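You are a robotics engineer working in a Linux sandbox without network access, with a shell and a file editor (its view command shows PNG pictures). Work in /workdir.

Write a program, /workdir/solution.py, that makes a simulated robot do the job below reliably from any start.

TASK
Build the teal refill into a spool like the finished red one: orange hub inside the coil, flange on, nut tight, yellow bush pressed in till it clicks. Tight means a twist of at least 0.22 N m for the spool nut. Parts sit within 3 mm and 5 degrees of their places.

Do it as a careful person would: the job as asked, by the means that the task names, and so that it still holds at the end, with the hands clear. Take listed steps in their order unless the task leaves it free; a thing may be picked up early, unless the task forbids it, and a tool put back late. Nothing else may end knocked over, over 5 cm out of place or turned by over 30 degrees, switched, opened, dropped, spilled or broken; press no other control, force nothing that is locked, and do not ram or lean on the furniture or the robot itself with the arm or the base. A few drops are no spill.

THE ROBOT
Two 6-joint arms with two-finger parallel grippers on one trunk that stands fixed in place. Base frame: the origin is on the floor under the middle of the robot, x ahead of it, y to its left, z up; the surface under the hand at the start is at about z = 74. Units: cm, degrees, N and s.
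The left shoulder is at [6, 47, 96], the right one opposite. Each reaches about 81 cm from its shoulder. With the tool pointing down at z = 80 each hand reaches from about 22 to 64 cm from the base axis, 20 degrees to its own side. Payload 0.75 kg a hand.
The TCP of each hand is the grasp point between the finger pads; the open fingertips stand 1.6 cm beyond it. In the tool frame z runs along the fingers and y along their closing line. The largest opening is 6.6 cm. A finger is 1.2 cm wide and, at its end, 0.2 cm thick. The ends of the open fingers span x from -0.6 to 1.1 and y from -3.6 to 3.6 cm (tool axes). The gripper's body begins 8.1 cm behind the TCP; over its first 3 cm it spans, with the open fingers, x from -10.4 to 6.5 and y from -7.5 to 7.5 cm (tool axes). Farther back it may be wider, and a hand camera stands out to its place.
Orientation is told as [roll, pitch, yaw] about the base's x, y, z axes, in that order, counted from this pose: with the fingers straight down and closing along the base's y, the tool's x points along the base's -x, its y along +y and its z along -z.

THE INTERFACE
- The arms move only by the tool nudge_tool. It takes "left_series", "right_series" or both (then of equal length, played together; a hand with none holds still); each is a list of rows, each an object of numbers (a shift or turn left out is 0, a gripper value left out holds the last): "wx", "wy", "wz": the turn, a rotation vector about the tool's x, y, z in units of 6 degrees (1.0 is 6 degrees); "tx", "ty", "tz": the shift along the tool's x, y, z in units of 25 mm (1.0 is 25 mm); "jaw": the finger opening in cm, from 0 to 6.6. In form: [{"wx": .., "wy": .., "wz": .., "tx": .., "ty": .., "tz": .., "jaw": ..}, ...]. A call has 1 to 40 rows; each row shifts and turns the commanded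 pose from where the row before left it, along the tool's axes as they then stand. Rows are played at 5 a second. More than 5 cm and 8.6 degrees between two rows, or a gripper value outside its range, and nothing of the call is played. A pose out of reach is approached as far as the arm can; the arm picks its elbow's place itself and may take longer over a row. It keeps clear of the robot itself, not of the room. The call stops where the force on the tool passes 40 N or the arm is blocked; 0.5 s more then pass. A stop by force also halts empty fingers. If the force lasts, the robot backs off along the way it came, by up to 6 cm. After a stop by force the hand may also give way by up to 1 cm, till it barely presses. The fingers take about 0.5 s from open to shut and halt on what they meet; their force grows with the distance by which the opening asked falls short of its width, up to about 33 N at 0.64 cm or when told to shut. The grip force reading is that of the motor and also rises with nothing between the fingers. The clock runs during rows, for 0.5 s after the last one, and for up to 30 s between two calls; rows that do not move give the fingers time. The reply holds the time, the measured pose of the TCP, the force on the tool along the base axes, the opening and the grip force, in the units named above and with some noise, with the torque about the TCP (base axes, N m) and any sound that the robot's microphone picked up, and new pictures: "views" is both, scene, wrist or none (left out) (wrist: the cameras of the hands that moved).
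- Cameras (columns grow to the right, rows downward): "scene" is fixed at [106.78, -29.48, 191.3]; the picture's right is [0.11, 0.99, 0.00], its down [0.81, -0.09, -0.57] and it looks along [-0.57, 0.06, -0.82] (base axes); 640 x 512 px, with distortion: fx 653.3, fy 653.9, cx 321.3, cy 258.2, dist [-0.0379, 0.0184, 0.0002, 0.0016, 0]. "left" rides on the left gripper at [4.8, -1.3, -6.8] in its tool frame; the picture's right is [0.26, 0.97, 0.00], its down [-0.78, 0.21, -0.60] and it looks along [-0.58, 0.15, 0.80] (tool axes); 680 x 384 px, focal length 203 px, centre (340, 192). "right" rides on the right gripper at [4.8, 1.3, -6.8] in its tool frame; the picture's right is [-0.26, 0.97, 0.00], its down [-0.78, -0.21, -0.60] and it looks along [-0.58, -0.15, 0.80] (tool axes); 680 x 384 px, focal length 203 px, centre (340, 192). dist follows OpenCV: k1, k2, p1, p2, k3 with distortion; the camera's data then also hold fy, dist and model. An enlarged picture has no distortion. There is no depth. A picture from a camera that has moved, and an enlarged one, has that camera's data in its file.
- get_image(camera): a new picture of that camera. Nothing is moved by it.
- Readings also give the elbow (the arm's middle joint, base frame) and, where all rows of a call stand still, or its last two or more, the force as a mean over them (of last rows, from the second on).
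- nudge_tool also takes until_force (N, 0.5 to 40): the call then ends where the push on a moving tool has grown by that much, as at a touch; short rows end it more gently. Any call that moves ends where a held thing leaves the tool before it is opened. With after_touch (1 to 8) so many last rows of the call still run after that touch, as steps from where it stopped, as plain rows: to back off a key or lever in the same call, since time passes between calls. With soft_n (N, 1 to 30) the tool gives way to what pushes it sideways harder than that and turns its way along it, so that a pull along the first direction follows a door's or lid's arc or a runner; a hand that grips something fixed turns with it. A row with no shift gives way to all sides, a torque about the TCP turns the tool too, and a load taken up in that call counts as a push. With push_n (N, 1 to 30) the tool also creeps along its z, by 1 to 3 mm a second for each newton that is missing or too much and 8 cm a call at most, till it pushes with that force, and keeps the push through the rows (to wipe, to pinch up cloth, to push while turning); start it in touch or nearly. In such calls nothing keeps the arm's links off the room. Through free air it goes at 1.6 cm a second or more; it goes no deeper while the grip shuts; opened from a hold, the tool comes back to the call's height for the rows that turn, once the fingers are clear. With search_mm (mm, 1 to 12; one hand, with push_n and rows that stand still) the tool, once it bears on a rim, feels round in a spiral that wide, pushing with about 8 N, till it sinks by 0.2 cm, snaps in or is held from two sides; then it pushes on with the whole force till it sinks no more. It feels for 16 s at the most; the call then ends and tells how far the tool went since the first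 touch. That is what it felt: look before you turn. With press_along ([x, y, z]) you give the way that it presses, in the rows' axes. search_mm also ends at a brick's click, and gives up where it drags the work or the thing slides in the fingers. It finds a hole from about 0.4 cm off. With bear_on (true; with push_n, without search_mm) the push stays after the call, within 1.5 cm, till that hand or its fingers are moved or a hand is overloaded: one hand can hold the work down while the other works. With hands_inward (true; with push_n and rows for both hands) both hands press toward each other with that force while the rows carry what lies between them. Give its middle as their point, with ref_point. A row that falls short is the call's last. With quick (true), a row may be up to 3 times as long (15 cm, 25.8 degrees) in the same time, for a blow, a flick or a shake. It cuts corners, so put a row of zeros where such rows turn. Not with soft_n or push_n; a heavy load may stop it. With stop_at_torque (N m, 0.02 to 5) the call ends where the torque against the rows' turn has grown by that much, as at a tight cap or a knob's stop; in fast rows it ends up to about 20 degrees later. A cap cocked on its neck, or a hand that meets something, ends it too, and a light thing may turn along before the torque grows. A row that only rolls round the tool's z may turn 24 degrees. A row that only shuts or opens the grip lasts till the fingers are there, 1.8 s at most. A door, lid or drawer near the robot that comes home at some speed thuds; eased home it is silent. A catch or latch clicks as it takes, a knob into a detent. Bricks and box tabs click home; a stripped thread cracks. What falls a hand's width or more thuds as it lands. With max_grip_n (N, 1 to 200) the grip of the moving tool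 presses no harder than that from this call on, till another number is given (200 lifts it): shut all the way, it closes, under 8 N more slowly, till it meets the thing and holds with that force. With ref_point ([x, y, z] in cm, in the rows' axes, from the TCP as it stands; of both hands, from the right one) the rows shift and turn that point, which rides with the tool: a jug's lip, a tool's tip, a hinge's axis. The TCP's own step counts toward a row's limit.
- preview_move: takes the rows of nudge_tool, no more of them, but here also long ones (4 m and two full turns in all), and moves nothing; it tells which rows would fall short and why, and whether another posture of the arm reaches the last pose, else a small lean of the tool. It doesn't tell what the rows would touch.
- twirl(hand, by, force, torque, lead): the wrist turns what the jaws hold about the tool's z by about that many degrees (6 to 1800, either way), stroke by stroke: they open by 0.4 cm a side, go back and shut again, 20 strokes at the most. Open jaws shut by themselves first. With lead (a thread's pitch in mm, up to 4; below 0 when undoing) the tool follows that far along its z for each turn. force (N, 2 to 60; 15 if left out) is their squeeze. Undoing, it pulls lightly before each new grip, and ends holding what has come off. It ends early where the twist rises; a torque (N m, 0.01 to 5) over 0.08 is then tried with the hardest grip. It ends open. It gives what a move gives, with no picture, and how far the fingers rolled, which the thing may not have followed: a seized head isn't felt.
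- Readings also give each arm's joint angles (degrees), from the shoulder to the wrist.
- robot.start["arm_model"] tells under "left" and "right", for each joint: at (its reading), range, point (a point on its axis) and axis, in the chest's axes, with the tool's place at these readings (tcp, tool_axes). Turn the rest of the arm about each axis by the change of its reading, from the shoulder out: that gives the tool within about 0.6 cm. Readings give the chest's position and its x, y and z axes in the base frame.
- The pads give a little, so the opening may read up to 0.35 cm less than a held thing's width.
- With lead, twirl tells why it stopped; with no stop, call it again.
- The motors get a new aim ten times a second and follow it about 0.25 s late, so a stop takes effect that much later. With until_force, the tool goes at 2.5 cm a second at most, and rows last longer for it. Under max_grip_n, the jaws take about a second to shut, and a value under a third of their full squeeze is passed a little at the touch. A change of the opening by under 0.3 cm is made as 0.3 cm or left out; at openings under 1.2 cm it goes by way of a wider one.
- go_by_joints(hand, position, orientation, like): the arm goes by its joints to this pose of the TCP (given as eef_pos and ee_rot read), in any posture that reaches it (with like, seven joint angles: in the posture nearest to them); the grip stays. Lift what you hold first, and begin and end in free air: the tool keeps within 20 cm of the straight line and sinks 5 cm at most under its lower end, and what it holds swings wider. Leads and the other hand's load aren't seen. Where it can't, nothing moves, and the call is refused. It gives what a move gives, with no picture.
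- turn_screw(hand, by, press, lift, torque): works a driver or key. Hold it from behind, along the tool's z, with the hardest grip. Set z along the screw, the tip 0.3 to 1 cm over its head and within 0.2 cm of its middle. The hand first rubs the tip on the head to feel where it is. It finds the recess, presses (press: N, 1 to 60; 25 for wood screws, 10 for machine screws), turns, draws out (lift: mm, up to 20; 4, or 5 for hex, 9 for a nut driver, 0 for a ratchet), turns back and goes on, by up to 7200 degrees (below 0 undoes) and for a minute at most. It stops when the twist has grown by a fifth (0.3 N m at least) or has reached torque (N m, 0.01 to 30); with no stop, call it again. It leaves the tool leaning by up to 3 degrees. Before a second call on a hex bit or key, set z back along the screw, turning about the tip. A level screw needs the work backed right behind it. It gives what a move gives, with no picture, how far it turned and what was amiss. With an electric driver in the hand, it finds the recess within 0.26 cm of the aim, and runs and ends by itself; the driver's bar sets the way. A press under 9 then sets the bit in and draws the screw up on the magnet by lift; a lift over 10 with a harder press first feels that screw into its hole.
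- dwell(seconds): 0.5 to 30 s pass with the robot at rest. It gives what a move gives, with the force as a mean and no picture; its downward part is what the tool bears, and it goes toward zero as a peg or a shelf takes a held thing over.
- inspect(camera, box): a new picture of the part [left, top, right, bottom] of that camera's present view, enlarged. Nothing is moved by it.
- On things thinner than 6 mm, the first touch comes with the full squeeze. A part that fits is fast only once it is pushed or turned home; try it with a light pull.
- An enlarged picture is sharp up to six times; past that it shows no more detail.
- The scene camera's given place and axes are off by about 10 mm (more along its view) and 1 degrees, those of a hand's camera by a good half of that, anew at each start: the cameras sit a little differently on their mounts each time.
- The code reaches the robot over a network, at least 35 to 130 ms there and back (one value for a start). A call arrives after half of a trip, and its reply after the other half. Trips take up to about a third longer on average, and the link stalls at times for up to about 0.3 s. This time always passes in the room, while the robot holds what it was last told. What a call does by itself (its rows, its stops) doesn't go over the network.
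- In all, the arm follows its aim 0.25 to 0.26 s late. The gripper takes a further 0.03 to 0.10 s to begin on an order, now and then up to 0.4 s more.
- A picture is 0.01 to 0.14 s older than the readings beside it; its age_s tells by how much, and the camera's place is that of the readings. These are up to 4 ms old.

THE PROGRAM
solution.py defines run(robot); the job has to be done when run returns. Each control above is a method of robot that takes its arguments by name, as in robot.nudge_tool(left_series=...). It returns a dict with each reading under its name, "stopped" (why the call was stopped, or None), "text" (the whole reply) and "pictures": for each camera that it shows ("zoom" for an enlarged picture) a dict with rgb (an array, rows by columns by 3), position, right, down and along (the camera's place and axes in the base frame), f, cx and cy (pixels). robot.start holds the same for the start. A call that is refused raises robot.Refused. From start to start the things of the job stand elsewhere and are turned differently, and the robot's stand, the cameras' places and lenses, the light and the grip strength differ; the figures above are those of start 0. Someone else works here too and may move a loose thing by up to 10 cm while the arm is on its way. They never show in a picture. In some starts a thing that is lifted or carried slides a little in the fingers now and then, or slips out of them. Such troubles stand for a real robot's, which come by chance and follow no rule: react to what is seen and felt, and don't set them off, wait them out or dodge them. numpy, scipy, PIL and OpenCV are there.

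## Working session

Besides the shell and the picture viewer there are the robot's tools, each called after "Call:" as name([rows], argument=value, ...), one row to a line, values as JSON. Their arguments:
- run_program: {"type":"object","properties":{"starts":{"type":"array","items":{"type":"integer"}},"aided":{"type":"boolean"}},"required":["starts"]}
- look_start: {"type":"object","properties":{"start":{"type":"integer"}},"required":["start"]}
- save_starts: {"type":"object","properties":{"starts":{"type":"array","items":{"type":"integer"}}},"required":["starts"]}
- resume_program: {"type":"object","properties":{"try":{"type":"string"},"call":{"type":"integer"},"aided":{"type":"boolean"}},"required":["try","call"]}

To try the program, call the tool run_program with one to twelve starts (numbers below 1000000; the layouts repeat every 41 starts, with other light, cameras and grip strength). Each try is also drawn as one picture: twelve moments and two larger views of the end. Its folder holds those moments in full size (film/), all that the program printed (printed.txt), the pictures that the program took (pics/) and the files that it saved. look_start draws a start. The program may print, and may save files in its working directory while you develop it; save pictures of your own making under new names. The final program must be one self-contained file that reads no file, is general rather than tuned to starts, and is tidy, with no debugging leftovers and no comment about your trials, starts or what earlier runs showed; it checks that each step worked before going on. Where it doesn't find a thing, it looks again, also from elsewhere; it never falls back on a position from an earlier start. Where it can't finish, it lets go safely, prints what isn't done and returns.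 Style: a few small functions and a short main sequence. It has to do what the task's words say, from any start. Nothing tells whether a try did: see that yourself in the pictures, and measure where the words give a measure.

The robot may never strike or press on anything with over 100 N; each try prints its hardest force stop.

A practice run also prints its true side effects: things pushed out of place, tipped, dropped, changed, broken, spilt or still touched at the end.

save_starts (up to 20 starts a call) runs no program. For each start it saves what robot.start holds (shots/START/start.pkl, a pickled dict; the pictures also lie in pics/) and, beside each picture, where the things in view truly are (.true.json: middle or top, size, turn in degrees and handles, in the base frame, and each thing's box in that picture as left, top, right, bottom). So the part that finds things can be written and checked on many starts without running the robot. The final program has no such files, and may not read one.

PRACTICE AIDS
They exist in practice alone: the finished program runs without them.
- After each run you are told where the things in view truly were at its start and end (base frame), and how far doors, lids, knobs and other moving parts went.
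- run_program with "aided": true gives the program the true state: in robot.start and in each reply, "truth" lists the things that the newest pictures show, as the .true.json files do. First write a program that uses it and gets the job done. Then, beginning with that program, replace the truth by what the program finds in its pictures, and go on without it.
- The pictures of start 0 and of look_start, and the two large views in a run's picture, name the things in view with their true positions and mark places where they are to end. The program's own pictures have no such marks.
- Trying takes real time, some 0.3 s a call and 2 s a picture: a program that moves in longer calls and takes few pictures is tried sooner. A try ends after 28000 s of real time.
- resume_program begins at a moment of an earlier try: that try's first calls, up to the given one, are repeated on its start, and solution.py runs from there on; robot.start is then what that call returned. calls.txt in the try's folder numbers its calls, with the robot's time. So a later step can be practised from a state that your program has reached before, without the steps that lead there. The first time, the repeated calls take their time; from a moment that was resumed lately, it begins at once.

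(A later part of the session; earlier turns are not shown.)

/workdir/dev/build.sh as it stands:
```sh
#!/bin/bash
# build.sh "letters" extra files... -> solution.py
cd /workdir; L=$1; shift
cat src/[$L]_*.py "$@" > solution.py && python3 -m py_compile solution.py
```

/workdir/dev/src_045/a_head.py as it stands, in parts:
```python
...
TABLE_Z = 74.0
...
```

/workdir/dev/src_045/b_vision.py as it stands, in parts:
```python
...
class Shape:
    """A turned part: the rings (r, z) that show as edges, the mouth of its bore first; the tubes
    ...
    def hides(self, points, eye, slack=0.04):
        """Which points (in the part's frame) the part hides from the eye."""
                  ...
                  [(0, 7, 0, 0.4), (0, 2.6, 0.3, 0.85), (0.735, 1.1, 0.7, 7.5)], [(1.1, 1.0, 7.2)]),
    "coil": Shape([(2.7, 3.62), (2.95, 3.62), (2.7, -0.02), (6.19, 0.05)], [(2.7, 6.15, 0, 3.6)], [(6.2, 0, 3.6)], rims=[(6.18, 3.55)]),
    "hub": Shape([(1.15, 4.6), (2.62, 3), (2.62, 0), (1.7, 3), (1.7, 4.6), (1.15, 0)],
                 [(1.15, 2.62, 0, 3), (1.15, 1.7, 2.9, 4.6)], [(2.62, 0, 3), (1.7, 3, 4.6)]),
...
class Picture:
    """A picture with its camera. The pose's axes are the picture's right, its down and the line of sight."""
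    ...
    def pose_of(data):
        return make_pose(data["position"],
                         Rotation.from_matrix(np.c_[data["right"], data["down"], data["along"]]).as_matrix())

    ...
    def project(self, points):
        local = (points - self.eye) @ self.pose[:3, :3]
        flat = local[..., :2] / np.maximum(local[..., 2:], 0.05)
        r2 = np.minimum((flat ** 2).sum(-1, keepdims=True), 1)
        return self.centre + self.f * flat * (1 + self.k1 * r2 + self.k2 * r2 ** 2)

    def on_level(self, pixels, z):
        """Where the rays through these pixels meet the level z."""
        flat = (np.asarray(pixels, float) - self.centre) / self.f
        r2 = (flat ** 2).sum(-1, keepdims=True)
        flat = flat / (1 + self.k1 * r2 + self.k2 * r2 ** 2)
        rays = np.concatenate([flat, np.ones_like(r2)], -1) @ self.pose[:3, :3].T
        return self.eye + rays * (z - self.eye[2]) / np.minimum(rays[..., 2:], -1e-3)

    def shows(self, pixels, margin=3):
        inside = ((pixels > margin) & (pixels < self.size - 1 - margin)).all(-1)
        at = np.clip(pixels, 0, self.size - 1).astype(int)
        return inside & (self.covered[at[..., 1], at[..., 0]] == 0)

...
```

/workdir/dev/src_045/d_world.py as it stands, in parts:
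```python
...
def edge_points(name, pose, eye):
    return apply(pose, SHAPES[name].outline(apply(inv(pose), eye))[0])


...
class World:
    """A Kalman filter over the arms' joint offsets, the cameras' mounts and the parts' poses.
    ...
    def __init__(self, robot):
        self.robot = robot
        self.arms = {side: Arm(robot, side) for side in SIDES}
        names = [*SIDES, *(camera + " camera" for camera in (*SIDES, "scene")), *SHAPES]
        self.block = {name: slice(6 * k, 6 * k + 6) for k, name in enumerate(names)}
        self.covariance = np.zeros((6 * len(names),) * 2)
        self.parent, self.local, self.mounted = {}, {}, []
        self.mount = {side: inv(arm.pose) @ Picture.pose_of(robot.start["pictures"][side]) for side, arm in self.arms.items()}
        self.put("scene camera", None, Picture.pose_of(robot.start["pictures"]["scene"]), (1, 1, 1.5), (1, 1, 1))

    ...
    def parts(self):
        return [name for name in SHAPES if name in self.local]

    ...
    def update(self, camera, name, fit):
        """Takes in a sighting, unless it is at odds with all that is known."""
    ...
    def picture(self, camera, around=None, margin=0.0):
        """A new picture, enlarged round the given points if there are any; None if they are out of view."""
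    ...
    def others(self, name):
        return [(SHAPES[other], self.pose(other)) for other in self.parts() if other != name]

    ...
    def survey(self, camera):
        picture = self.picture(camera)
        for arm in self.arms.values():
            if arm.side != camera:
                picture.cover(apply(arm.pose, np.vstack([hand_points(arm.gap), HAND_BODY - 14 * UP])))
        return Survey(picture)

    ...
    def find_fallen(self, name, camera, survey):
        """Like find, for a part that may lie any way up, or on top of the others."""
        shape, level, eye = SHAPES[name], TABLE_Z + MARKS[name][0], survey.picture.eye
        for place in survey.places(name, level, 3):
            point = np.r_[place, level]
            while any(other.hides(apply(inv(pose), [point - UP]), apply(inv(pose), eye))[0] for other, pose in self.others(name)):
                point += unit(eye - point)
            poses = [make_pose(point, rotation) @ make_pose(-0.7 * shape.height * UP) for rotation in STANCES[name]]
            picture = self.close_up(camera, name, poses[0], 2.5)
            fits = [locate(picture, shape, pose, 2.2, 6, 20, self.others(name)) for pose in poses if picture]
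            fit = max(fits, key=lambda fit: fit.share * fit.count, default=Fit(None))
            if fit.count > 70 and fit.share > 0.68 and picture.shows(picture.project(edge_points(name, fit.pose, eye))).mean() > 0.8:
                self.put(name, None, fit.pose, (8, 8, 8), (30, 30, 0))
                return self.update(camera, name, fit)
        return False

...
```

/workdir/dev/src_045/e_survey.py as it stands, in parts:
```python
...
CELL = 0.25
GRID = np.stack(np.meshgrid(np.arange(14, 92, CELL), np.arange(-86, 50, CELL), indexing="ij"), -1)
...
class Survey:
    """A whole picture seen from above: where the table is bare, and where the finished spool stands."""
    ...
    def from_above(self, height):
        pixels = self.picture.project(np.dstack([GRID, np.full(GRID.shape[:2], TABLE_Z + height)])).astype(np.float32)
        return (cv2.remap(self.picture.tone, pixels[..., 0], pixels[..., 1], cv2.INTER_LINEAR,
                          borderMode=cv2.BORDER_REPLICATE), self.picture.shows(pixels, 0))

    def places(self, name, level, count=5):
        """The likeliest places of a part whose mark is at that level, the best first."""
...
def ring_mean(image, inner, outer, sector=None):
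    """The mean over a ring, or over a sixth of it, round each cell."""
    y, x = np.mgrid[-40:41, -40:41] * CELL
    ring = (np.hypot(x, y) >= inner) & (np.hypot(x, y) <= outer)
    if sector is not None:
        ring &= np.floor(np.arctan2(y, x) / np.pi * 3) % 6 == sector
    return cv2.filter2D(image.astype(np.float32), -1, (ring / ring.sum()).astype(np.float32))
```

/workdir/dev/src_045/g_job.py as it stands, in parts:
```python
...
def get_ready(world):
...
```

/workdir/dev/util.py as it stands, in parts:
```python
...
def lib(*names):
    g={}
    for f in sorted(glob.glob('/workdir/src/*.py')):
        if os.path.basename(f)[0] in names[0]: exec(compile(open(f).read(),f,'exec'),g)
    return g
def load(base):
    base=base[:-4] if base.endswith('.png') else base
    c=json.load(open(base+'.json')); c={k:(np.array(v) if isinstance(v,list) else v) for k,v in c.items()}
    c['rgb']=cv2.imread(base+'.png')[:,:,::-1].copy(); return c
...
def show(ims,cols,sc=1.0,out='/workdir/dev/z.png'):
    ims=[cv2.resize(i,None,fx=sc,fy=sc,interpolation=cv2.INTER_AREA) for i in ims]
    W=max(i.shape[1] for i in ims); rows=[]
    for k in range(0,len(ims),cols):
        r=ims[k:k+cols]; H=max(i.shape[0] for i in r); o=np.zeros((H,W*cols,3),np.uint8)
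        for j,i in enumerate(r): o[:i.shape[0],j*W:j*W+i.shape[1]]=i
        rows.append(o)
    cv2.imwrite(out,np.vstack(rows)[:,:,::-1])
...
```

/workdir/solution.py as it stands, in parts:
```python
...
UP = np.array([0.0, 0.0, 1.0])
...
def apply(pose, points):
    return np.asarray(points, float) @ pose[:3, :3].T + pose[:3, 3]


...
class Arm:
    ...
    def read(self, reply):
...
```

```bash
cd /workdir && python3 - <<'E'
def sub(p,a,b):
    s=open(p).read(); assert s.count(a)==1,(p,a); open(p,'w').write(s.replace(a,b))
sub('src/b_vision.py','''    "coil": Shape([(2.7, 3.62), (2.95, 3.62), (2.7, -0.02), (6.19, 0.05)], [(2.7, 6.15, 0, 3.6)], [(6.2, 0, 3.6)], rims=[(6.18, 3.55)]),''',
'''    "coil": Shape([(2.7, 3.62), (2.95, 3.62), (2.7, -0.02), (6.19, 0.05)],
                  [(2.7, 6.15, 0, 3.6)], [(6.2, 0, 3.6)], rims=[(6.18, 3.55)]),''')
sub('src/d_world.py','''        self.mount = {side: inv(arm.pose) @ Picture.pose_of(robot.start["pictures"][side]) for side, arm in self.arms.items()}''',
'''        self.mount = {side: inv(arm.pose) @ Picture.pose_of(robot.start["pictures"][side])
                      for side, arm in self.arms.items()}''')
sub('src/d_world.py','''            while any(other.hides(apply(inv(pose), [point - UP]), apply(inv(pose), eye))[0] for other, pose in self.others(name)):''',
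'''            while any(other.hides(apply(inv(pose), [point - UP]), apply(inv(pose), eye))[0]
                      for other, pose in self.others(name)):''')
sub('src/d_world.py','''            if fit.count > 70 and fit.share > 0.68 and picture.shows(picture.project(edge_points(name, fit.pose, eye))).mean() > 0.8:''',
'''            if (fit.count > 70 and fit.share > 0.68
                    and picture.shows(picture.project(edge_points(name, fit.pose, eye))).mean() > 0.8):''')
E
dev/build.sh abcdefg && cp solution.py dev/final_047.py && md5sum solution.py && tail -20 solution.py
```

```text
b29da16b278b539d7dd343e47e06360e  solution.py


STEPS = [(draw_half_near, "half", "spool half within reach"), (put_on, "coil", "coil on the spool half"),
         (put_on, "hub", "hub inside the coil"), (put_on, "flange", "flange on"), (put_on, "nut", "nut on the spindle"),
         (tighten, "nut", "nut tight"), (put_on, "bush", "bush in the spindle"), (press_in, "bush", "bush clicked home")]


def run(robot):
    world, to_do = World(robot), list(STEPS)
    try:
        get_ready(world)
        while to_do:
            attempt(world, *to_do[0][:2])
            to_do.pop(0)
    except (Trouble, robot.Refused) as trouble:
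        print(f"Stopped: {trouble}. Not done: {', '.join(what for _, _, what in to_do)}.")
    try:
        clear_hands(world)
    except (Trouble, robot.Refused) as trouble:
        print(f"The hands are not clear: {trouble}.")
```

Call:
run_program(starts=[20,21,22,23,24,25,26,27,28,29])

```text
start 20: the program ran to its end; ended at 577 s after 464 calls; force stops 0; side effects: none; picture: runs/047_start20/film.png
truly, at the start (base frame, cm): empty spool half middle [46.8, -32.7, 77.8], turned 51.0 degrees; teal refill coil middle [45.6, -11.0, 75.8], turned -86.0 degrees; orange hub middle [54.7, 5.2, 76.7], turned -96.0 degrees; top flange middle [52.5, -53.9, 74.9], turned -168.0 degrees; spool nut middle [47.4, 6.0, 75.1], turned -96.0 degrees; yellow bush middle [42.0, 6.5, 75.5], turned -96.0 degrees; purple parts tray middle [49.2, 5.8, 74.7], turned -96.0 degrees; finished red spool middle [74.6, -36.1, 78.3], turned -71.0 degrees
truly, at the end (base frame, cm): empty spool half middle [49.1, -32.0, 77.8], turned 179.0 degrees; teal refill coil middle [49.1, -32.0, 76.2], turned 21.0 degrees; orange hub middle [49.1, -32.0, 77.3], turned -26.0 degrees; top flange middle [49.1, -32.1, 78.9], turned -12.0 degrees; spool nut middle [49.1, -32.0, 80.5], turned -39.0 degrees; yellow bush middle [49.1, -32.0, 81.6], turned -136.0 degrees; purple parts tray middle [49.2, 5.8, 74.7], turned -96.0 degrees

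start 21: the program ran to its end; ended at 521 s after 420 calls; force stops 9, the hardest at 40 N; side effects: rf sample was pushed out of place; rf sample is still touched; picture: runs/047_start21/film.png
truly, at the start (base frame, cm): empty spool half middle [56.1, -25.1, 77.8], turned -5.0 degrees; teal refill coil middle [59.7, -4.9, 75.8], turned 124.0 degrees; orange hub middle [59.5, 11.4, 76.7], turned -93.0 degrees; top flange middle [55.9, -46.7, 74.9], turned -122.0 degrees; spool nut middle [52.3, 11.7, 75.1], turned -93.0 degrees; yellow bush middle [46.9, 12.0, 75.5], turned -93.0 degrees
truly, at the end (base frame, cm): empty spool half middle [55.2, -25.3, 77.8], turned 136.0 degrees; teal refill coil middle [55.3, -25.3, 76.2], turned -106.0 degrees; orange hub middle [55.3, -25.3, 77.3], turned -7.0 degrees; top flange middle [55.2, -25.3, 78.9], turned 43.0 degrees; spool nut middle [55.2, -25.3, 80.5], turned -12.0 degrees; yellow bush middle [46.9, 12.0, 75.5], turned -93.0 degrees; finished red spool middle [72.4, -34.0, 78.3], turned -124.0 degrees; purple parts tray middle [54.1, 11.7, 74.7], turned -93.0 degrees
Stopped: the right hand fell short: stopped in row 5 (right hand): the force on the tool passed its limit at 40 N (the readings are from after the stop); the commanded pose is now the measured one. Not done: bush in the spindle, bush clicked home.
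The hands are not clear: the right hand fell short: stopped in row 5 (right hand): the force on the tool passed its limit at 40 N (the readings are from after the stop); the commanded pose is now the measured one.

start 22: the program ran to its end; ended at 859 s after 664 calls; force stops 0; side effects: none; picture: runs/047_start22/film.png
truly, at the start (base frame, cm): empty spool half middle [52.4, -33.8, 77.8], turned -11.0 degrees; teal refill coil middle [55.0, -10.7, 75.8], turned 59.0 degrees; orange hub middle [57.3, 7.6, 76.7], turned -84.0 degrees; top flange middle [45.8, -55.5, 74.9], turned 120.0 degrees; spool nut middle [50.0, 6.8, 75.1], turned -84.0 degrees; yellow bush middle [44.7, 6.3, 75.5], turned -84.0 degrees; purple parts tray middle [51.8, 7.0, 74.7], turned -84.0 degrees
truly, at the end (base frame, cm): empty spool half middle [59.5, -32.1, 77.8], turned -17.0 degrees; teal refill coil middle [59.5, -32.1, 76.2], turned 35.0 degrees; orange hub middle [59.5, -32.1, 77.3], turned -146.0 degrees; top flange middle [59.6, -32.1, 78.9], turned 145.0 degrees; spool nut middle [59.5, -32.1, 80.5], turned -161.0 degrees; yellow bush middle [59.5, -32.1, 81.6], turned -139.0 degrees; purple parts tray middle [51.9, 7.1, 74.7], turned -84.0 degrees

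start 23: the program ran to its end; ended at 572 s after 455 calls; force stops 0; side effects: none; picture: runs/047_start23/film.png
truly, at the start (base frame, cm): empty spool half middle [49.9, -26.2, 77.8], turned -117.0 degrees; teal refill coil middle [42.4, -5.7, 75.8], turned 95.0 degrees; orange hub middle [52.3, 11.1, 76.7], turned -93.0 degrees; top flange middle [52.0, -46.5, 74.9], turned 176.0 degrees; spool nut middle [45.0, 11.5, 75.1], turned -93.0 degrees; yellow bush middle [39.6, 11.9, 75.5], turned -93.0 degrees; purple parts tray middle [46.8, 11.4, 74.7], turned -93.0 degrees; finished red spool middle [72.1, -31.6, 78.3], turned -107.0 degrees
truly, at the end (base frame, cm): empty spool half middle [52.1, -25.0, 77.8], turned 20.0 degrees; teal refill coil middle [52.1, -25.0, 76.2], turned -134.0 degrees; orange hub middle [52.1, -25.0, 77.3], turned 45.0 degrees; top flange middle [52.1, -24.9, 78.9], turned 91.0 degrees; spool nut middle [52.1, -25.0, 80.5], turned -15.0 degrees; yellow bush middle [52.1, -25.0, 81.6], turned -130.0 degrees; purple parts tray middle [46.8, 11.4, 74.7], turned -93.0 degrees

start 24: the program ran to its end; ended at 425 s after 358 calls; force stops 0; side effects: none; picture: runs/047_start24/film.png
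truly, at the start (base frame, cm): empty spool half middle [44.1, -33.0, 77.8], turned -108.0 degrees; teal refill coil middle [38.1, -14.7, 75.8], turned -174.0 degrees; orange hub middle [48.8, 1.6, 76.7], turned -84.0 degrees; top flange middle [47.7, -54.6, 74.9], turned 94.0 degrees; spool nut middle [41.5, 0.8, 75.1], turned -84.0 degrees; yellow bush middle [36.2, 0.3, 75.5], turned -84.0 degrees; purple parts tray middle [43.3, 1.0, 74.7], turned -84.0 degrees; finished red spool middle [67.6, -41.2, 78.3], turned -69.0 degrees
truly, at the end (base frame, cm): empty spool half middle [47.4, -30.8, 77.8], turned 23.0 degrees; teal refill coil middle [47.4, -30.8, 76.2], turned -65.0 degrees; orange hub middle [47.4, -30.8, 77.3], turned 17.0 degrees; top flange middle [47.4, -30.8, 78.9], turned -105.0 degrees; spool nut middle [47.4, -30.8, 80.5], turned -6.0 degrees; yellow bush middle [47.4, -30.8, 81.6], turned -121.0 degrees; purple parts tray middle [43.4, 1.0, 74.7], turned -84.0 degrees; finished red spool middle [67.6, -41.2, 78.3], turned -69.0 degrees

start 25: the program ran to its end; ended at 523 s after 426 calls; force stops 0; side effects: none; picture: runs/047_start25/film.png
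truly, at the start (base frame, cm): empty spool half middle [45.5, -29.8, 77.8], turned -129.0 degrees; teal refill coil middle [45.4, -7.4, 75.8], turned 101.0 degrees; orange hub middle [47.6, 7.0, 76.7], turned -90.0 degrees; top flange middle [44.6, -51.8, 74.9], turned 54.0 degrees; spool nut middle [40.3, 7.0, 75.1], turned -90.0 degrees; yellow bush middle [34.9, 7.0, 75.5], turned -90.0 degrees; purple parts tray middle [42.1, 7.0, 74.7], turned -90.0 degrees
truly, at the end (base frame, cm): empty spool half middle [47.8, -29.5, 77.8], turned 32.0 degrees; teal refill coil middle [47.8, -29.5, 76.2], turned -123.0 degrees; orange hub middle [47.8, -29.4, 77.3], turned 13.0 degrees; top flange middle [47.7, -29.4, 78.9], turned -108.0 degrees; spool nut middle [47.8, -29.5, 80.5], turned 29.0 degrees; yellow bush middle [47.8, -29.5, 81.6], turned -131.0 degrees; purple parts tray middle [42.1, 7.0, 74.7], turned -90.0 degrees; finished red spool middle [66.1, -38.0, 78.3], turned -90.0 degrees

start 26: the program ran to its end; ended at 380 s after 331 calls; force stops 0; side effects: none; picture: runs/047_start26/film.png
truly, at the start (base frame, cm): empty spool half middle [45.3, -36.6, 77.8], turned 174.0 degrees; teal refill coil middle [37.4, -15.5, 75.8], turned 59.0 degrees; orange hub middle [47.5, 1.2, 76.7], turned -93.0 degrees; top flange middle [35.7, -57.2, 74.9], turned -109.0 degrees; spool nut middle [40.2, 1.5, 75.1], turned -93.0 degrees; yellow bush middle [34.8, 1.8, 75.5], turned -92.0 degrees; purple parts tray middle [42.0, 1.5, 74.7], turned -93.0 degrees
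truly, at the end (base frame, cm): empty spool half middle [46.6, -35.8, 77.8], turned -23.0 degrees; teal refill coil middle [46.6, -35.8, 76.2], turned -175.0 degrees; orange hub middle [46.6, -35.7, 77.3], turned 36.0 degrees; top flange middle [46.6, -35.7, 78.9], turned 88.0 degrees; spool nut middle [46.6, -35.8, 80.5], turned 25.0 degrees; yellow bush middle [46.6, -35.8, 81.6], turned -141.0 degrees; purple parts tray middle [42.0, 1.4, 74.7], turned -92.0 degrees

start 27: the program ran to its end; ended at 435 s after 375 calls; force stops 0; side effects: none; picture: runs/047_start27/film.png
truly, at the start (base frame, cm): empty spool half middle [47.7, -28.6, 77.8], turned -89.0 degrees; teal refill coil middle [41.4, -11.2, 75.8], turned 29.0 degrees; orange hub middle [54.1, 6.1, 76.7], turned -86.0 degrees; top flange middle [49.6, -50.4, 74.9], turned 85.0 degrees; spool nut middle [46.8, 5.6, 75.1], turned -86.0 degrees; yellow bush middle [41.4, 5.2, 75.5], turned -86.0 degrees; purple parts tray middle [48.6, 5.7, 74.7], turned -86.0 degrees
truly, at the end (base frame, cm): empty spool half middle [49.3, -28.8, 77.8], turned 83.0 degrees; teal refill coil middle [49.3, -28.8, 76.2], turned 179.0 degrees; orange hub middle [49.3, -28.9, 77.3], turned 32.0 degrees; top flange middle [49.3, -28.9, 78.9], turned -74.0 degrees; spool nut middle [49.3, -28.8, 80.5], turned 28.0 degrees; yellow bush middle [49.3, -28.8, 81.6], turned -119.0 degrees; purple parts tray middle [48.6, 5.7, 74.7], turned -86.0 degrees

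start 28: the program ran to its end; ended at 421 s after 350 calls; force stops 0; side effects: none; picture: runs/047_start28/film.png
truly, at the start (base frame, cm): empty spool half middle [35.9, -34.6, 77.8], turned 128.0 degrees; teal refill coil middle [39.7, -14.9, 75.8], turned -24.0 degrees; orange hub middle [44.1, 3.0, 76.7], turned -83.0 degrees; top flange middle [42.5, -56.3, 74.9], turned 86.0 degrees; spool nut middle [36.8, 2.0, 75.1], turned -83.0 degrees; yellow bush middle [31.5, 1.3, 75.5], turned -83.0 degrees; purple parts tray middle [38.6, 2.3, 74.7], turned -83.0 degrees; finished red spool middle [64.6, -42.6, 78.3], turned -94.0 degrees
truly, at the end (base frame, cm): empty spool half middle [37.5, -34.1, 77.8], turned -65.0 degrees; teal refill coil middle [37.5, -34.0, 76.2], turned 124.0 degrees; orange hub middle [37.5, -34.1, 77.3], turned 64.0 degrees; top flange middle [37.5, -34.1, 78.9], turned -63.0 degrees; spool nut middle [37.5, -34.1, 80.5], turned 42.0 degrees; yellow bush middle [37.5, -34.1, 81.6], turned -125.0 degrees; purple parts tray middle [38.6, 2.3, 74.7], turned -83.0 degrees; finished red spool middle [64.6, -42.6, 78.3], turned -94.0 degrees

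start 29: the program ran to its end; ended at 746 s after 588 calls; force stops 0; side effects: none; picture: runs/047_start29/film.png
truly, at the start (base frame, cm): empty spool half middle [54.4, -23.7, 77.8], turned -81.0 degrees; teal refill coil middle [51.0, -5.0, 75.8], turned 147.0 degrees; orange hub middle [51.8, 12.9, 76.7], turned -85.0 degrees; top flange middle [48.1, -41.9, 74.9], turned 76.0 degrees; spool nut middle [45.4, 9.4, 75.1], turned -165.0 degrees; yellow bush middle [39.1, 11.8, 75.5], turned -85.0 degrees; purple parts tray middle [46.3, 12.4, 74.7], turned -85.0 degrees
truly, at the end (base frame, cm): empty spool half middle [55.3, -22.6, 77.8], turned 101.0 degrees; teal refill coil middle [55.3, -22.5, 76.2], turned -49.0 degrees; orange hub middle [55.3, -22.6, 77.3], turned 44.0 degrees; top flange middle [55.4, -22.5, 78.9], turned -77.0 degrees; spool nut middle [55.3, -22.6, 80.5], turned -53.0 degrees; yellow bush middle [55.3, -22.6, 81.6], turned -133.0 degrees; purple parts tray middle [46.3, 12.4, 74.7], turned -85.0 degrees
```

View /workdir/runs/047_start21/film.png

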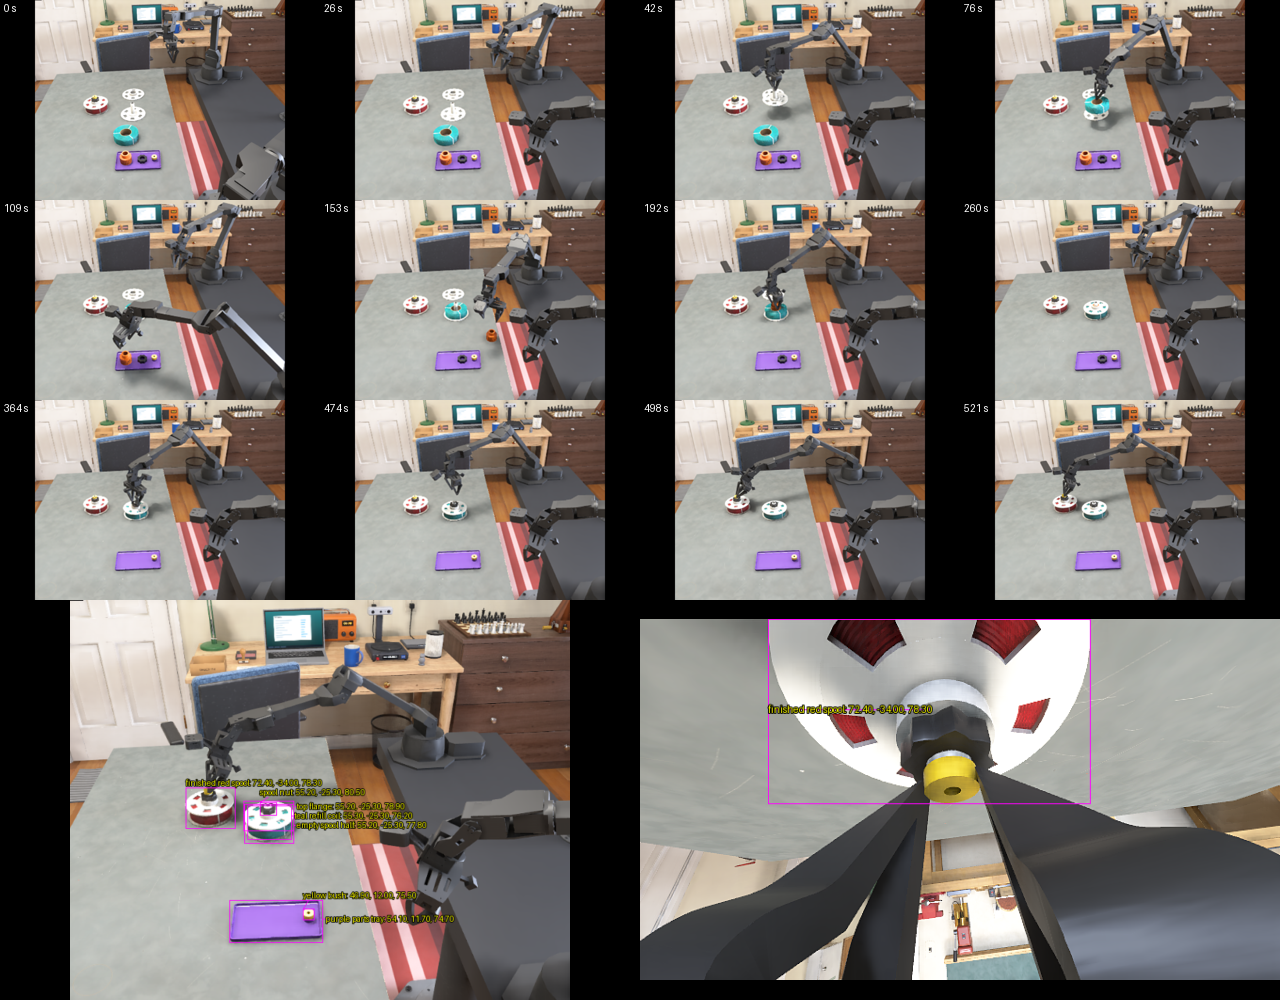

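```bash
cd /workdir && wc -l runs/047_start21/calls.txt && head -3 runs/047_start21/calls.txt | cut -c1-300; grep -n -i "stop" runs/047_start21/calls.txt | head | cut -c1-300; sed -n 370,425p runs/047_start21/calls.txt | cut -c1-200
```

```text
420 runs/047_start21/calls.txt
1 1.2 s nudge_tool
2 4.5 s nudge_tool
3 5.7 s nudge_tool
370 430.3 s nudge_tool
371 431.6 s nudge_tool
372 433.0 s nudge_tool
373 434.4 s nudge_tool
374 436.2 s nudge_tool
375 437.6 s nudge_tool
376 438.9 s nudge_tool
377 441.3 s nudge_tool
378 441.4 s inspect
379 441.8 s inspect
380 442.1 s inspect
381 442.3 s get_image
382 442.6 s inspect
383 474.1 s nudge_tool
384 477.1 s nudge_tool
385 477.3 s get_image
386 478.9 s nudge_tool
387 483.3 s nudge_tool
388 483.4 s inspect
389 485.4 s nudge_tool
390 485.4 s inspect
391 486.8 s nudge_tool
392 488.6 s nudge_tool
393 488.7 s inspect
394 490.1 s nudge_tool
395 491.3 s nudge_tool
396 492.4 s nudge_tool
397 493.8 s nudge_tool
398 495.2 s nudge_tool
399 496.6 s nudge_tool
400 498.1 s nudge_tool
401 498.2 s get_image
402 499.2 s nudge_tool
403 500.4 s nudge_tool
404 501.8 s nudge_tool
405 503.0 s nudge_tool
406 504.4 s nudge_tool
407 505.6 s nudge_tool
408 507.3 s nudge_tool
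409 507.4 s get_image
410 508.4 s nudge_tool
411 509.6 s nudge_tool
412 511.1 s nudge_tool
413 512.3 s nudge_tool
414 514.0 s nudge_tool
415 514.0 s get_image
416 515.1 s nudge_tool
417 516.3 s nudge_tool
418 518.2 s nudge_tool
419 519.4 s nudge_tool
420 520.9 s nudge_tool
```

```bash
cd /workdir && ls runs/047_start21/pics | grep -v json | grep scene | tr '\n' ' '; echo; ls runs/047_start21/pics | grep -v json | head -22 | tr '\n' ' '; echo; ls runs/047_start21/pics | grep -v json | tail -14 | tr '\n' ' '; echo; sed -n 1,24p runs/047_start21/calls.txt | tr '\n' ';'; cat dev/t_shots.py
```

```text
000_scene.png 006_scene.png 039_scene.png 051_scene.png 130_scene.png 274_scene.png 423_scene.png 428_scene.png 444_scene.png 452_scene.png 458_scene.png 
000_left.png 000_right.png 000_scene.png 006_scene.png 007_zoom.png 008_zoom.png 009_zoom.png 010_zoom.png 011_zoom.png 012_zoom.png 013_zoom.png 014_zoom.png 015_zoom.png 016_zoom.png 017_zoom.png 018_zoom.png 020_zoom.png 021_zoom.png 022_zoom.png 023_zoom.png 024_zoom.png 025_zoom.png 
403_zoom.png 404_zoom.png 420_zoom.png 421_zoom.png 422_zoom.png 423_scene.png 424_zoom.png 428_scene.png 431_zoom.png 433_zoom.png 436_zoom.png 444_scene.png 452_scene.png 458_scene.png 
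1 1.2 s nudge_tool;2 4.5 s nudge_tool;3 5.7 s nudge_tool;4 8.1 s nudge_tool;5 8.2 s get_image;6 8.4 s inspect;7 8.8 s inspect;8 9.1 s inspect;9 9.5 s inspect;10 9.8 s inspect;11 10.3 s inspect;12 10.8 s inspect;13 11.3 s inspect;14 11.8 s inspect;15 12.2 s inspect;16 12.8 s inspect;17 13.3 s inspect;18 13.6 s inspect;19 13.7 s inspect;20 14.0 s inspect;21 14.2 s inspect;22 14.4 s inspect;23 14.7 s inspect;24 15.0 s inspect;import sys; sys.path.insert(0,'/workdir/dev')
from util import *
from multiprocessing import Pool
g=lib('abcdefg'); globals().update(g)
def one(n):
    class R: start=pickle.load(open('/workdir/shots/%d/start.pkl'%n,'rb'))
    R.get_image=staticmethod(lambda camera: R.start)
    w=World(R); S=w.survey('scene')
    T=json.load(open('/workdir/shots/%d/pics/000_scene.true.json'%n)); T=T if isinstance(T,list) else T['things']
    T={t['name'].split()[-1]:t for t in T}
    ranks={}
    for name in SHAPES:
        if name not in T: ranks[name]='hid'; continue
        pl=S.places(name,TABLE_Z+MARKS[name][0]); d=[norm(p-np.array(T[name]['centre'][:2])) for p in pl]
        k=[i for i,x in enumerate(d) if x<4.5]; ranks[name]=k[0] if k else 'MISS'
    for name in SHAPES:
        if name in T: w.put(name,None,make_pose([*T[name]['centre'][:2],74]),(1,1,1),(1,1,1))
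    w.survey=lambda c:S
    spots={}
    for name in ('hub','coil','half'):
        try: spots[name]=free_spot(w,name,w.arms['right'] if name=='half' else None)[:2] if name in T else None
        except Trouble: spots[name]='none'
    fin=None if 'spool' not in T else (99 if S.finished is None else round(norm(S.finished-T['spool']['centre'][:2]),1))
    top=cv2.remap(S.picture.rgb,*np.moveaxis(S.picture.project(np.dstack([GRID,np.full(GRID.shape[:2],TABLE_Z)])).astype(np.float32),-1,0).copy(),cv2.INTER_LINEAR)
    top[S.table&~S.bare]=top[S.table&~S.bare]//2+np.uint8([100,0,0])
    cv2.drawContours(top,cv2.findContours(S.table.astype(np.uint8),cv2.RETR_EXTERNAL,cv2.CHAIN_APPROX_SIMPLE)[0],-1,(0,255,0),3)
    for name,col in (('hub',(255,120,0)),('coil',(0,200,255)),('half',(0,0,255))):
        if isinstance(spots[name],np.ndarray): c=((spots[name]-GRID[0,0])/CELL).astype(int); cv2.circle(top,(int(c[1]),int(c[0])),int(SHAPES[name].radius/CELL),col,3)
    cv2.putText(top,str(n),(5,305),0,1.3,(255,255,0),3)
    return n,ranks,fin,spots,top
if __name__=='__main__':
    ns=[n for n in map(int,os.listdir('/workdir/shots')) if n>=int(sys.argv[1])]
    R=Pool(2).map(one,sorted(ns))
    for n,ranks,fin,spots,_ in R:
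        odd={k:v for k,v in ranks.items() if v not in (0,1)}
        if odd or (fin or 0)>4.5 or any(isinstance(v,str) for v in spots.values()): print(n,odd,fin,[k for k,v in spots.items() if isinstance(v,str)])
    show([r[4] for r in R[:40]],5,0.48); show([r[4] for r in R[40:80]],5,0.48,'/workdir/dev/z2.png')
```

```bash
cd /workdir && cat dev/util.py | head -40; python3 - <<'E'
import cv2,numpy as np
d='runs/047_start21/pics/'
a=[cv2.imread(d+n+'.png') for n in ('006_scene','423_scene')]
z=[cv2.resize(cv2.imread(d+'%03d_zoom.png'%k),(256,205)) for k in list(range(7,19))+[420,421,424]]
top=np.hstack(a); rows=[np.hstack(z[i:i+5]) for i in range(0,15,5)]
cv2.imwrite('dev/z.png',np.vstack([top]+rows))
E
```

```text
import json,pickle,glob,os,sys,time,cv2,numpy as np
np.set_printoptions(suppress=True,linewidth=200,precision=2)
def lib(*names):
    g={}
    for f in sorted(glob.glob('/workdir/src/*.py')):
        if os.path.basename(f)[0] in names[0]: exec(compile(open(f).read(),f,'exec'),g)
    return g
def load(base):
    base=base[:-4] if base.endswith('.png') else base
    c=json.load(open(base+'.json')); c={k:(np.array(v) if isinstance(v,list) else v) for k,v in c.items()}
    c['rgb']=cv2.imread(base+'.png')[:,:,::-1].copy(); return c
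def dots(im,uv,col=(0,255,0),r=10):
    for u,v in uv: cv2.circle(im,(int(u*16),int(v*16)),r,col,-1,cv2.LINE_AA,4)
def show(ims,cols,sc=1.0,out='/workdir/dev/z.png'):
    ims=[cv2.resize(i,None,fx=sc,fy=sc,interpolation=cv2.INTER_AREA) for i in ims]
    W=max(i.shape[1] for i in ims); rows=[]
    for k in range(0,len(ims),cols):
        r=ims[k:k+cols]; H=max(i.shape[0] for i in r); o=np.zeros((H,W*cols,3),np.uint8)
        for j,i in enumerate(r): o[:i.shape[0],j*W:j*W+i.shape[1]]=i
        rows.append(o)
    cv2.imwrite(out,np.vstack(rows)[:,:,::-1])
def true_things(log0):
    return {t['name'].split()[-1]:t for t in log0}
import re
def picfile(run,call):
    run='/workdir/runs/'+run
    fs=sorted(glob.glob(run+'/pics/*.json')); calls=[l.split() for l in open(run+'/calls.txt') if re.search('inspect|get_image',l)]
    k=[int(c[0]) for c in calls].index(call); fs=[f for f in fs if not os.path.basename(f).startswith('000') and 'true' not in f]
    return fs[k][:-5]
```

View /workdir/dev/z.png

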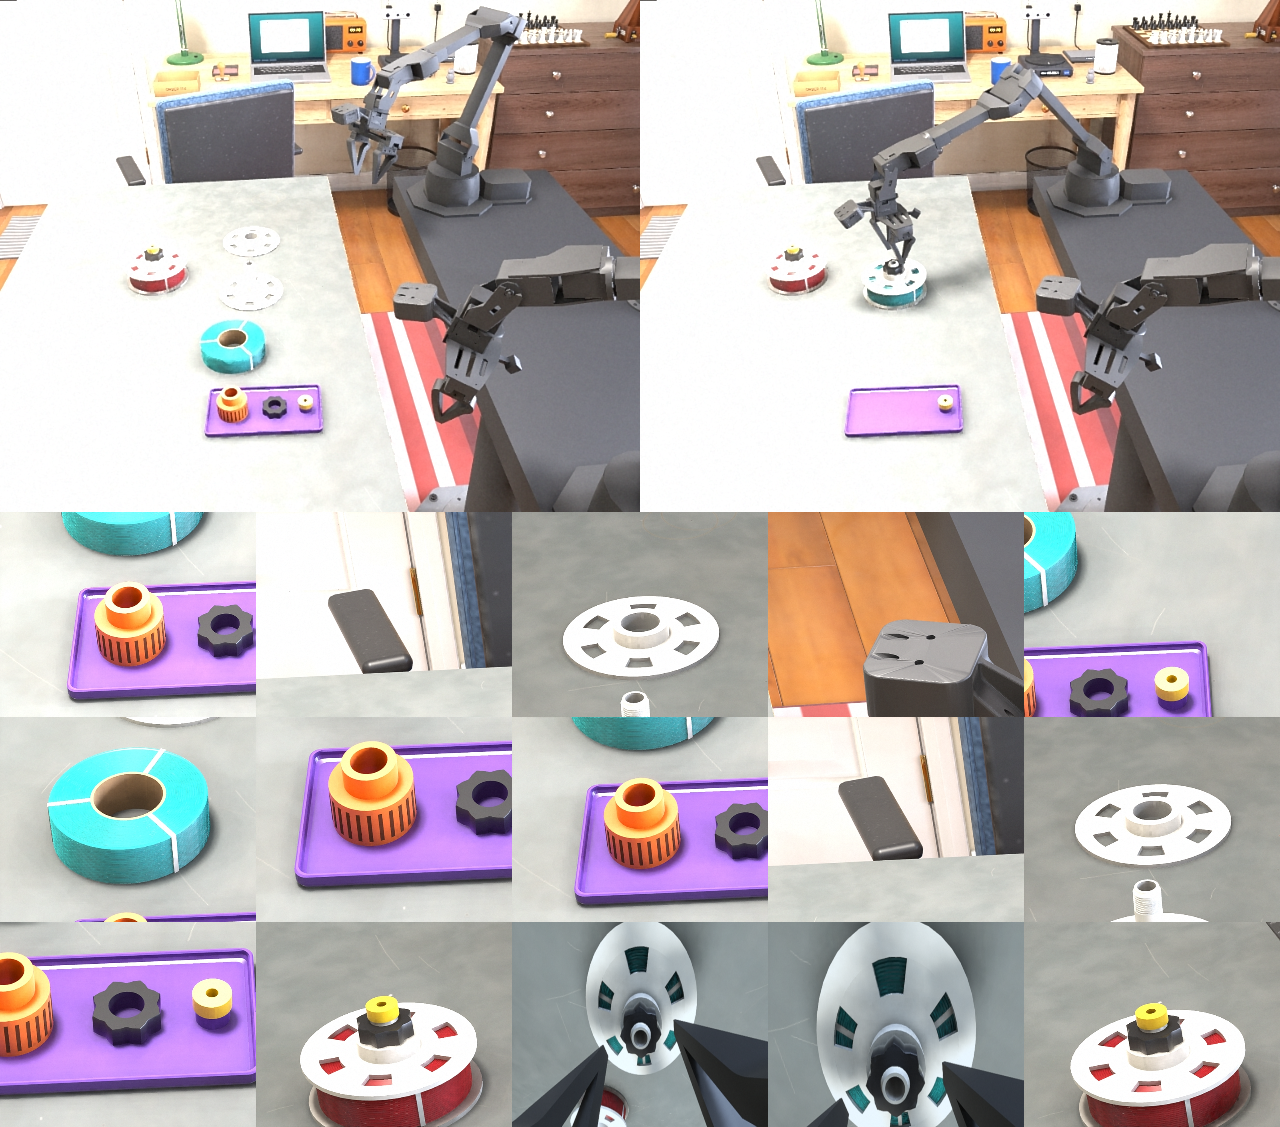

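```bash
cd /workdir && cat > dev/t_fin.py <<'E'
import sys; sys.path.insert(0,'/workdir/dev')
from util import *
from multiprocessing import Pool
g=lib('abcdefg'); globals().update(g)
def expose(rgb,k):
    return np.clip(((rgb/255.)**2.2*k)**(1/2.2)*255,0,255).astype(np.uint8)
def scores(pic,true):
    S=Survey(pic); tone,shown=S.from_above(0); bright=tone.mean(2); tint=tone-tone.mean(2,keepdims=True)
    grey=shown&(norm(tint,axis=2)<20)&(bright>110); med=np.median(bright[grey])
    tone=S.from_above(4.4)[0]
    red=np.clip(tone[...,0]-tone[...,1]-2*np.abs(tone[...,1]-tone[...,2]),0,40)
    r=ring_mean(red,3.8,5.4); w=ring_mean(tone.min(2)-med,5.7,7)
    near=norm(GRID-true,axis=2)
    m=S.table&(cv2.distanceTransform(S.table.astype(np.uint8),cv2.DIST_L2,5)*CELL>0)&(GRID[...,0]>45)
    k=np.unravel_index((r*m*(near<5)).argmax(),r.shape)
    f=np.unravel_index((r*m*(near>12)).argmax(),r.shape)
    return dict(med=round(float(med)),fin=None if S.finished is None else round(float(norm(S.finished-true)),1),r=round(float(r[k]),1),d=round(float(near[k]),1),w=round(float(w[k]),1),rf=round(float(r[f]),1),wf=round(float(w[f]),1))
def one(a):
    n,k=a
    class R: start=pickle.load(open('/workdir/shots/%d/start.pkl'%n,'rb'))
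    T=json.load(open('/workdir/shots/%d/pics/000_scene.true.json'%n)); T=T if isinstance(T,list) else T['things']
    T={t['name'].split()[-1]:t for t in T}
    d=dict(R.start['pictures']['scene']); d['rgb']=expose(d['rgb'],k)
    return n,k,'spool' in T,scores(Picture(d),np.array(T['spool']['centre'][:2]) if 'spool' in T else np.array([0,0.]))
if __name__=='__main__':
    for p in '006','423': print(scores(Picture(load('/workdir/runs/047_start21/pics/%s_scene'%p)),np.array([75,-33.])))
    ns=sorted(map(int,os.listdir('/workdir/shots')))
    for k in 1,1.6:
        R=Pool(2).map(one,[(n,k) for n in ns]); A=[r[3] for r in R if r[2]]; B=[r for r in R if not r[2]]
        print(k,len(A),len(B),{q:np.percentile([a[q] for a in A],[0,5,50,95,100]) for q in ('med','r','d','w','rf','wf')},'missed',sum(a['fin'] is None or a['fin']>5 for a in A))
        print('   unlisted:',[(r[0],r[3]['rf'],r[3]['wf']) for r in B][:40])
E
python3 dev/t_fin.py
```

```text
{'med': 254, 'fin': 7.2, 'r': 2.6, 'd': 4.2, 'w': 4.6, 'rf': 21.4, 'wf': -15.3}
{'med': 253, 'fin': 7.2, 'r': 2.7, 'd': 4.2, 'w': 5.0, 'rf': 20.9, 'wf': -25.3}
1 36 64 {'med': array([187.  , 189.75, 207.5 , 228.75, 238.  ]), 'r': array([ 8.4 , 10.82, 14.1 , 16.4 , 18.  ]), 'd': array([0.2 , 0.6 , 1.6 , 3.95, 4.9 ]), 'w': array([-39.4 , -16.27,  36.75,  56.92,  59.8 ]), 'rf': array([2.3 , 2.68, 4.  , 7.92, 9.9 ]), 'wf': array([-75.8 , -55.12, -31.75,   0.97,  13.4 ])} missed 1
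   unlisted: [(1, 15.4, 34.6), (2, 11.0, -36.3), (3, 11.3, 46.7), (4, 14.3, 24.9), (6, 15.1, 35.8), (7, 13.8, 53.2), (9, 11.7, 40.5), (10, 10.9, 33.7), (11, 12.9, 30.8), (13, 18.7, -27.2), (14, 10.7, 22.6), (16, 11.1, 32.2), (17, 13.7, 44.3), (19, 16.2, 46.2), (165, 10.1, 61.4), (166, 19.8, -5.7), (168, 13.9, 50.5), (171, 18.3, 37.8), (172, 11.4, 50.8), (173, 7.8, 18.7), (174, 11.8, 44.3), (177, 20.7, -21.9), (178, 14.1, 62.9), (179, 13.5, 44.0), (180, 14.6, 43.4), (181, 15.3, 37.6), (183, 16.1, 31.6), (205, 10.3, 28.8), (206, 13.8, 59.3), (207, 15.3, 46.1), (210, 11.2, 43.4), (212, 14.9, 52.0), (217, 12.8, 41.4), (218, 9.3, -34.9), (219, 15.5, 29.6), (220, 11.0, 39.0), (221, 11.9, -22.8), (222, 14.9, 15.0), (223, 10.5, -25.3), (246, 11.4, 12.6)]
1.6 36 64 {'med': array([207.  , 209.75, 230.5 , 253.5 , 259.  ]), 'r': array([ 0.  ,  9.55, 13.9 , 16.52, 17.1 ]), 'd': array([ 0.3 ,  0.6 ,  1.6 ,  4.53, 78.2 ]), 'w': array([-156.5 ,  -33.08,   22.05,   43.62,   47.  ]), 'rf': array([ 0.  ,  2.38,  4.05,  8.18, 10.1 ]), 'wf': array([-84.2 , -64.03, -36.2 ,  -1.45,   8.6 ])} missed 4
   unlisted: [(1, 15.3, 13.7), (2, 11.4, -45.7), (3, 11.7, 34.7), (4, 13.9, 5.4), (6, 14.2, 20.5), (7, 14.1, 39.5), (9, 11.8, 23.8), (10, 10.8, 13.9), (11, 12.7, 8.0), (13, 19.3, -34.2), (14, 10.4, 9.7), (16, 10.7, 14.5), (17, 13.8, 36.6), (19, 15.7, 31.0), (165, 10.4, 53.8), (166, 19.0, -12.2), (168, 14.0, 32.2), (171, 14.9, 42.2), (172, 11.6, 43.1), (173, 7.8, 3.3), (174, 11.8, 27.3), (177, 20.3, -32.3), (178, 14.4, 58.1), (179, 13.4, 38.1), (180, 14.7, 21.7), (181, 15.2, 26.3), (183, 15.5, 28.5), (205, 10.1, -43.0), (206, 14.3, 44.1), (207, 14.8, 29.8), (210, 11.3, 27.0), (212, 15.1, 34.1), (217, 12.7, 23.6), (218, 10.0, -44.3), (219, 15.2, 8.5), (220, 11.0, 20.1), (221, 12.5, -31.9), (222, 14.5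, -3.4), (223, 11.4, -34.7), (246, 11.2, -35.1)]
```

```bash
cd /workdir && cat > dev/t_21.py <<'E'
import sys; sys.path.insert(0,'/workdir/dev')
from util import *
g=lib('abcdefg'); globals().update(g)
ims=[]
for p in '006','423':
    pic=Picture(load('/workdir/runs/047_start21/pics/%s_scene'%p)); S=Survey(pic)
    print('finished',S.finished,'true by pixel',pic.on_level([155,250],82.6), 'bush',pic.on_level([305,400],76.3))
    print([p_.tolist() for p_ in S.places('bush',TABLE_Z+2.3)])
    top=cv2.remap(pic.rgb,*np.moveaxis(pic.project(np.dstack([GRID,np.full(GRID.shape[:2],TABLE_Z+4.4)])).astype(np.float32),-1,0).copy(),cv2.INTER_LINEAR)
    cv2.drawContours(top,cv2.findContours(S.table.astype(np.uint8),cv2.RETR_EXTERNAL,cv2.CHAIN_APPROX_SIMPLE)[0],-1,(0,255,0),2)
    c=((S.finished-GRID[0,0])/CELL).astype(int); cv2.circle(top,(int(c[1]),int(c[0])),24,(0,0,255),1)
    ims.append(top)
show(ims,2,1.15)
E
python3 dev/t_21.py
```

```text
finished [ 79.25 -27.25] true by pixel [ 78.23 -24.77  82.6 ] bush [48.81 15.39 76.3 ]
[[60.0, 14.5], [48.75, 16.0], [62.75, 15.0], [61.25, 17.0], [59.75, -1.5]]
finished [ 79.25 -27.25] true by pixel [ 78.23 -24.77  82.6 ] bush [48.81 15.39 76.3 ]
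[[48.75, 16.0], [60.5, -44.5], [86.0, -22.75], [58.5, -22.25], [55.75, -34.75]]
```

View /workdir/dev/z.png

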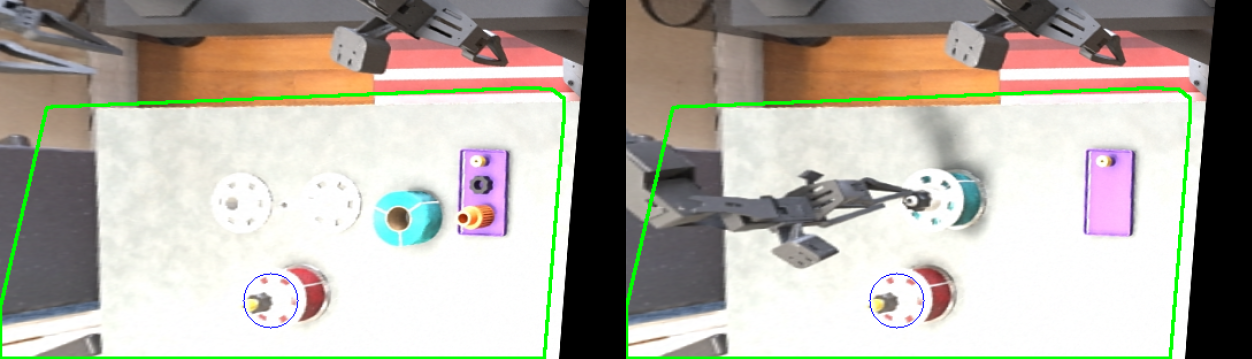

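```bash
cd /workdir && cat > dev/exp7.py <<'E'

def run(robot):
    world = World(robot)
    _places = Survey.places
    def places(self, name, *a):
        p = _places(self, name, *a); print(name, "finished", self.finished, [q.tolist() for q in p]); return p
    Survey.places = places
    get_ready(world)
    for n in world.parts(): print(n, world.pose(n)[:3, 3])
    print("later survey:", world.survey("scene").finished)
E
dev/build.sh abcdefg dev/debug.py dev/exp7.py
```

```text
(no output)
```

Call:
run_program(starts=[21], aided=true)

```text
start 21: the program ran to its end; ended at 27 s after 47 calls; force stops 0; side effects: none; picture: runs/048_start21/film.png
truly, at the start (base frame, cm): empty spool half middle [56.1, -25.1, 77.8], turned -5.0 degrees; teal refill coil middle [59.7, -4.9, 75.8], turned 124.0 degrees; orange hub middle [59.5, 11.4, 76.7], turned -93.0 degrees; top flange middle [55.9, -46.7, 74.9], turned -122.0 degrees; spool nut middle [52.3, 11.7, 75.1], turned -93.0 degrees; yellow bush middle [46.9, 12.0, 75.5], turned -93.0 degrees
truly, at the end (base frame, cm): empty spool half middle [56.1, -25.1, 77.8], turned -5.0 degrees; teal refill coil middle [59.7, -4.9, 75.8], turned 124.0 degrees; orange hub middle [59.5, 11.4, 76.7], turned -93.0 degrees; top flange middle [55.9, -46.7, 74.9], turned -122.0 degrees; spool nut middle [52.3, 11.7, 75.1], turned -93.0 degrees; yellow bush middle [46.9, 12.0, 75.5], turned -93.0 degrees; purple parts tray middle [54.1, 11.7, 74.7], turned -93.0 degrees
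half finished None [[61.5, 12.75], [91.75, -81.25], [58.25, -40.5], [24.75, -18.5], [49.75, 7.25]]
coil finished None [[61.5, 0.0], [56.75, 5.5], [66.25, 5.5], [53.5, -2.0], [69.25, -2.0]]
hub finished None [[60.5, 17.25], [62.0, 15.0], [61.5, -1.0], [59.75, 19.75], [62.75, 12.5]]
flange finished None [[61.5, 12.75], [91.75, -81.25], [58.25, -40.5], [24.75, -18.5], [49.75, 7.25]]
nut finished None [[54.0, 16.25], [80.75, -34.0], [79.25, -21.25], [61.5, -2.75], [89.75, -71.75]]
bush finished None [[80.75, -34.5], [60.0, 14.5], [48.75, 16.0], [62.75, 15.0], [61.25, 17.0]]
half finished None [[59.5, 10.0], [56.0, -46.0], [22.0, -21.5], [39.25, -74.25], [27.75, -77.5]]
half finished None [[56.5, -45.75], [57.0, -23.75], [91.75, -41.0], [64.0, -51.0], [52.5, -39.5]]
half [ 56.56 -24.23  74.05]
coil [59.61 -3.96 73.94]
hub [59.41 12.42 74.5 ]
flange [ 56.03 -45.59  74.02]
nut [52.19 11.5  74.13]
later survey: None
```

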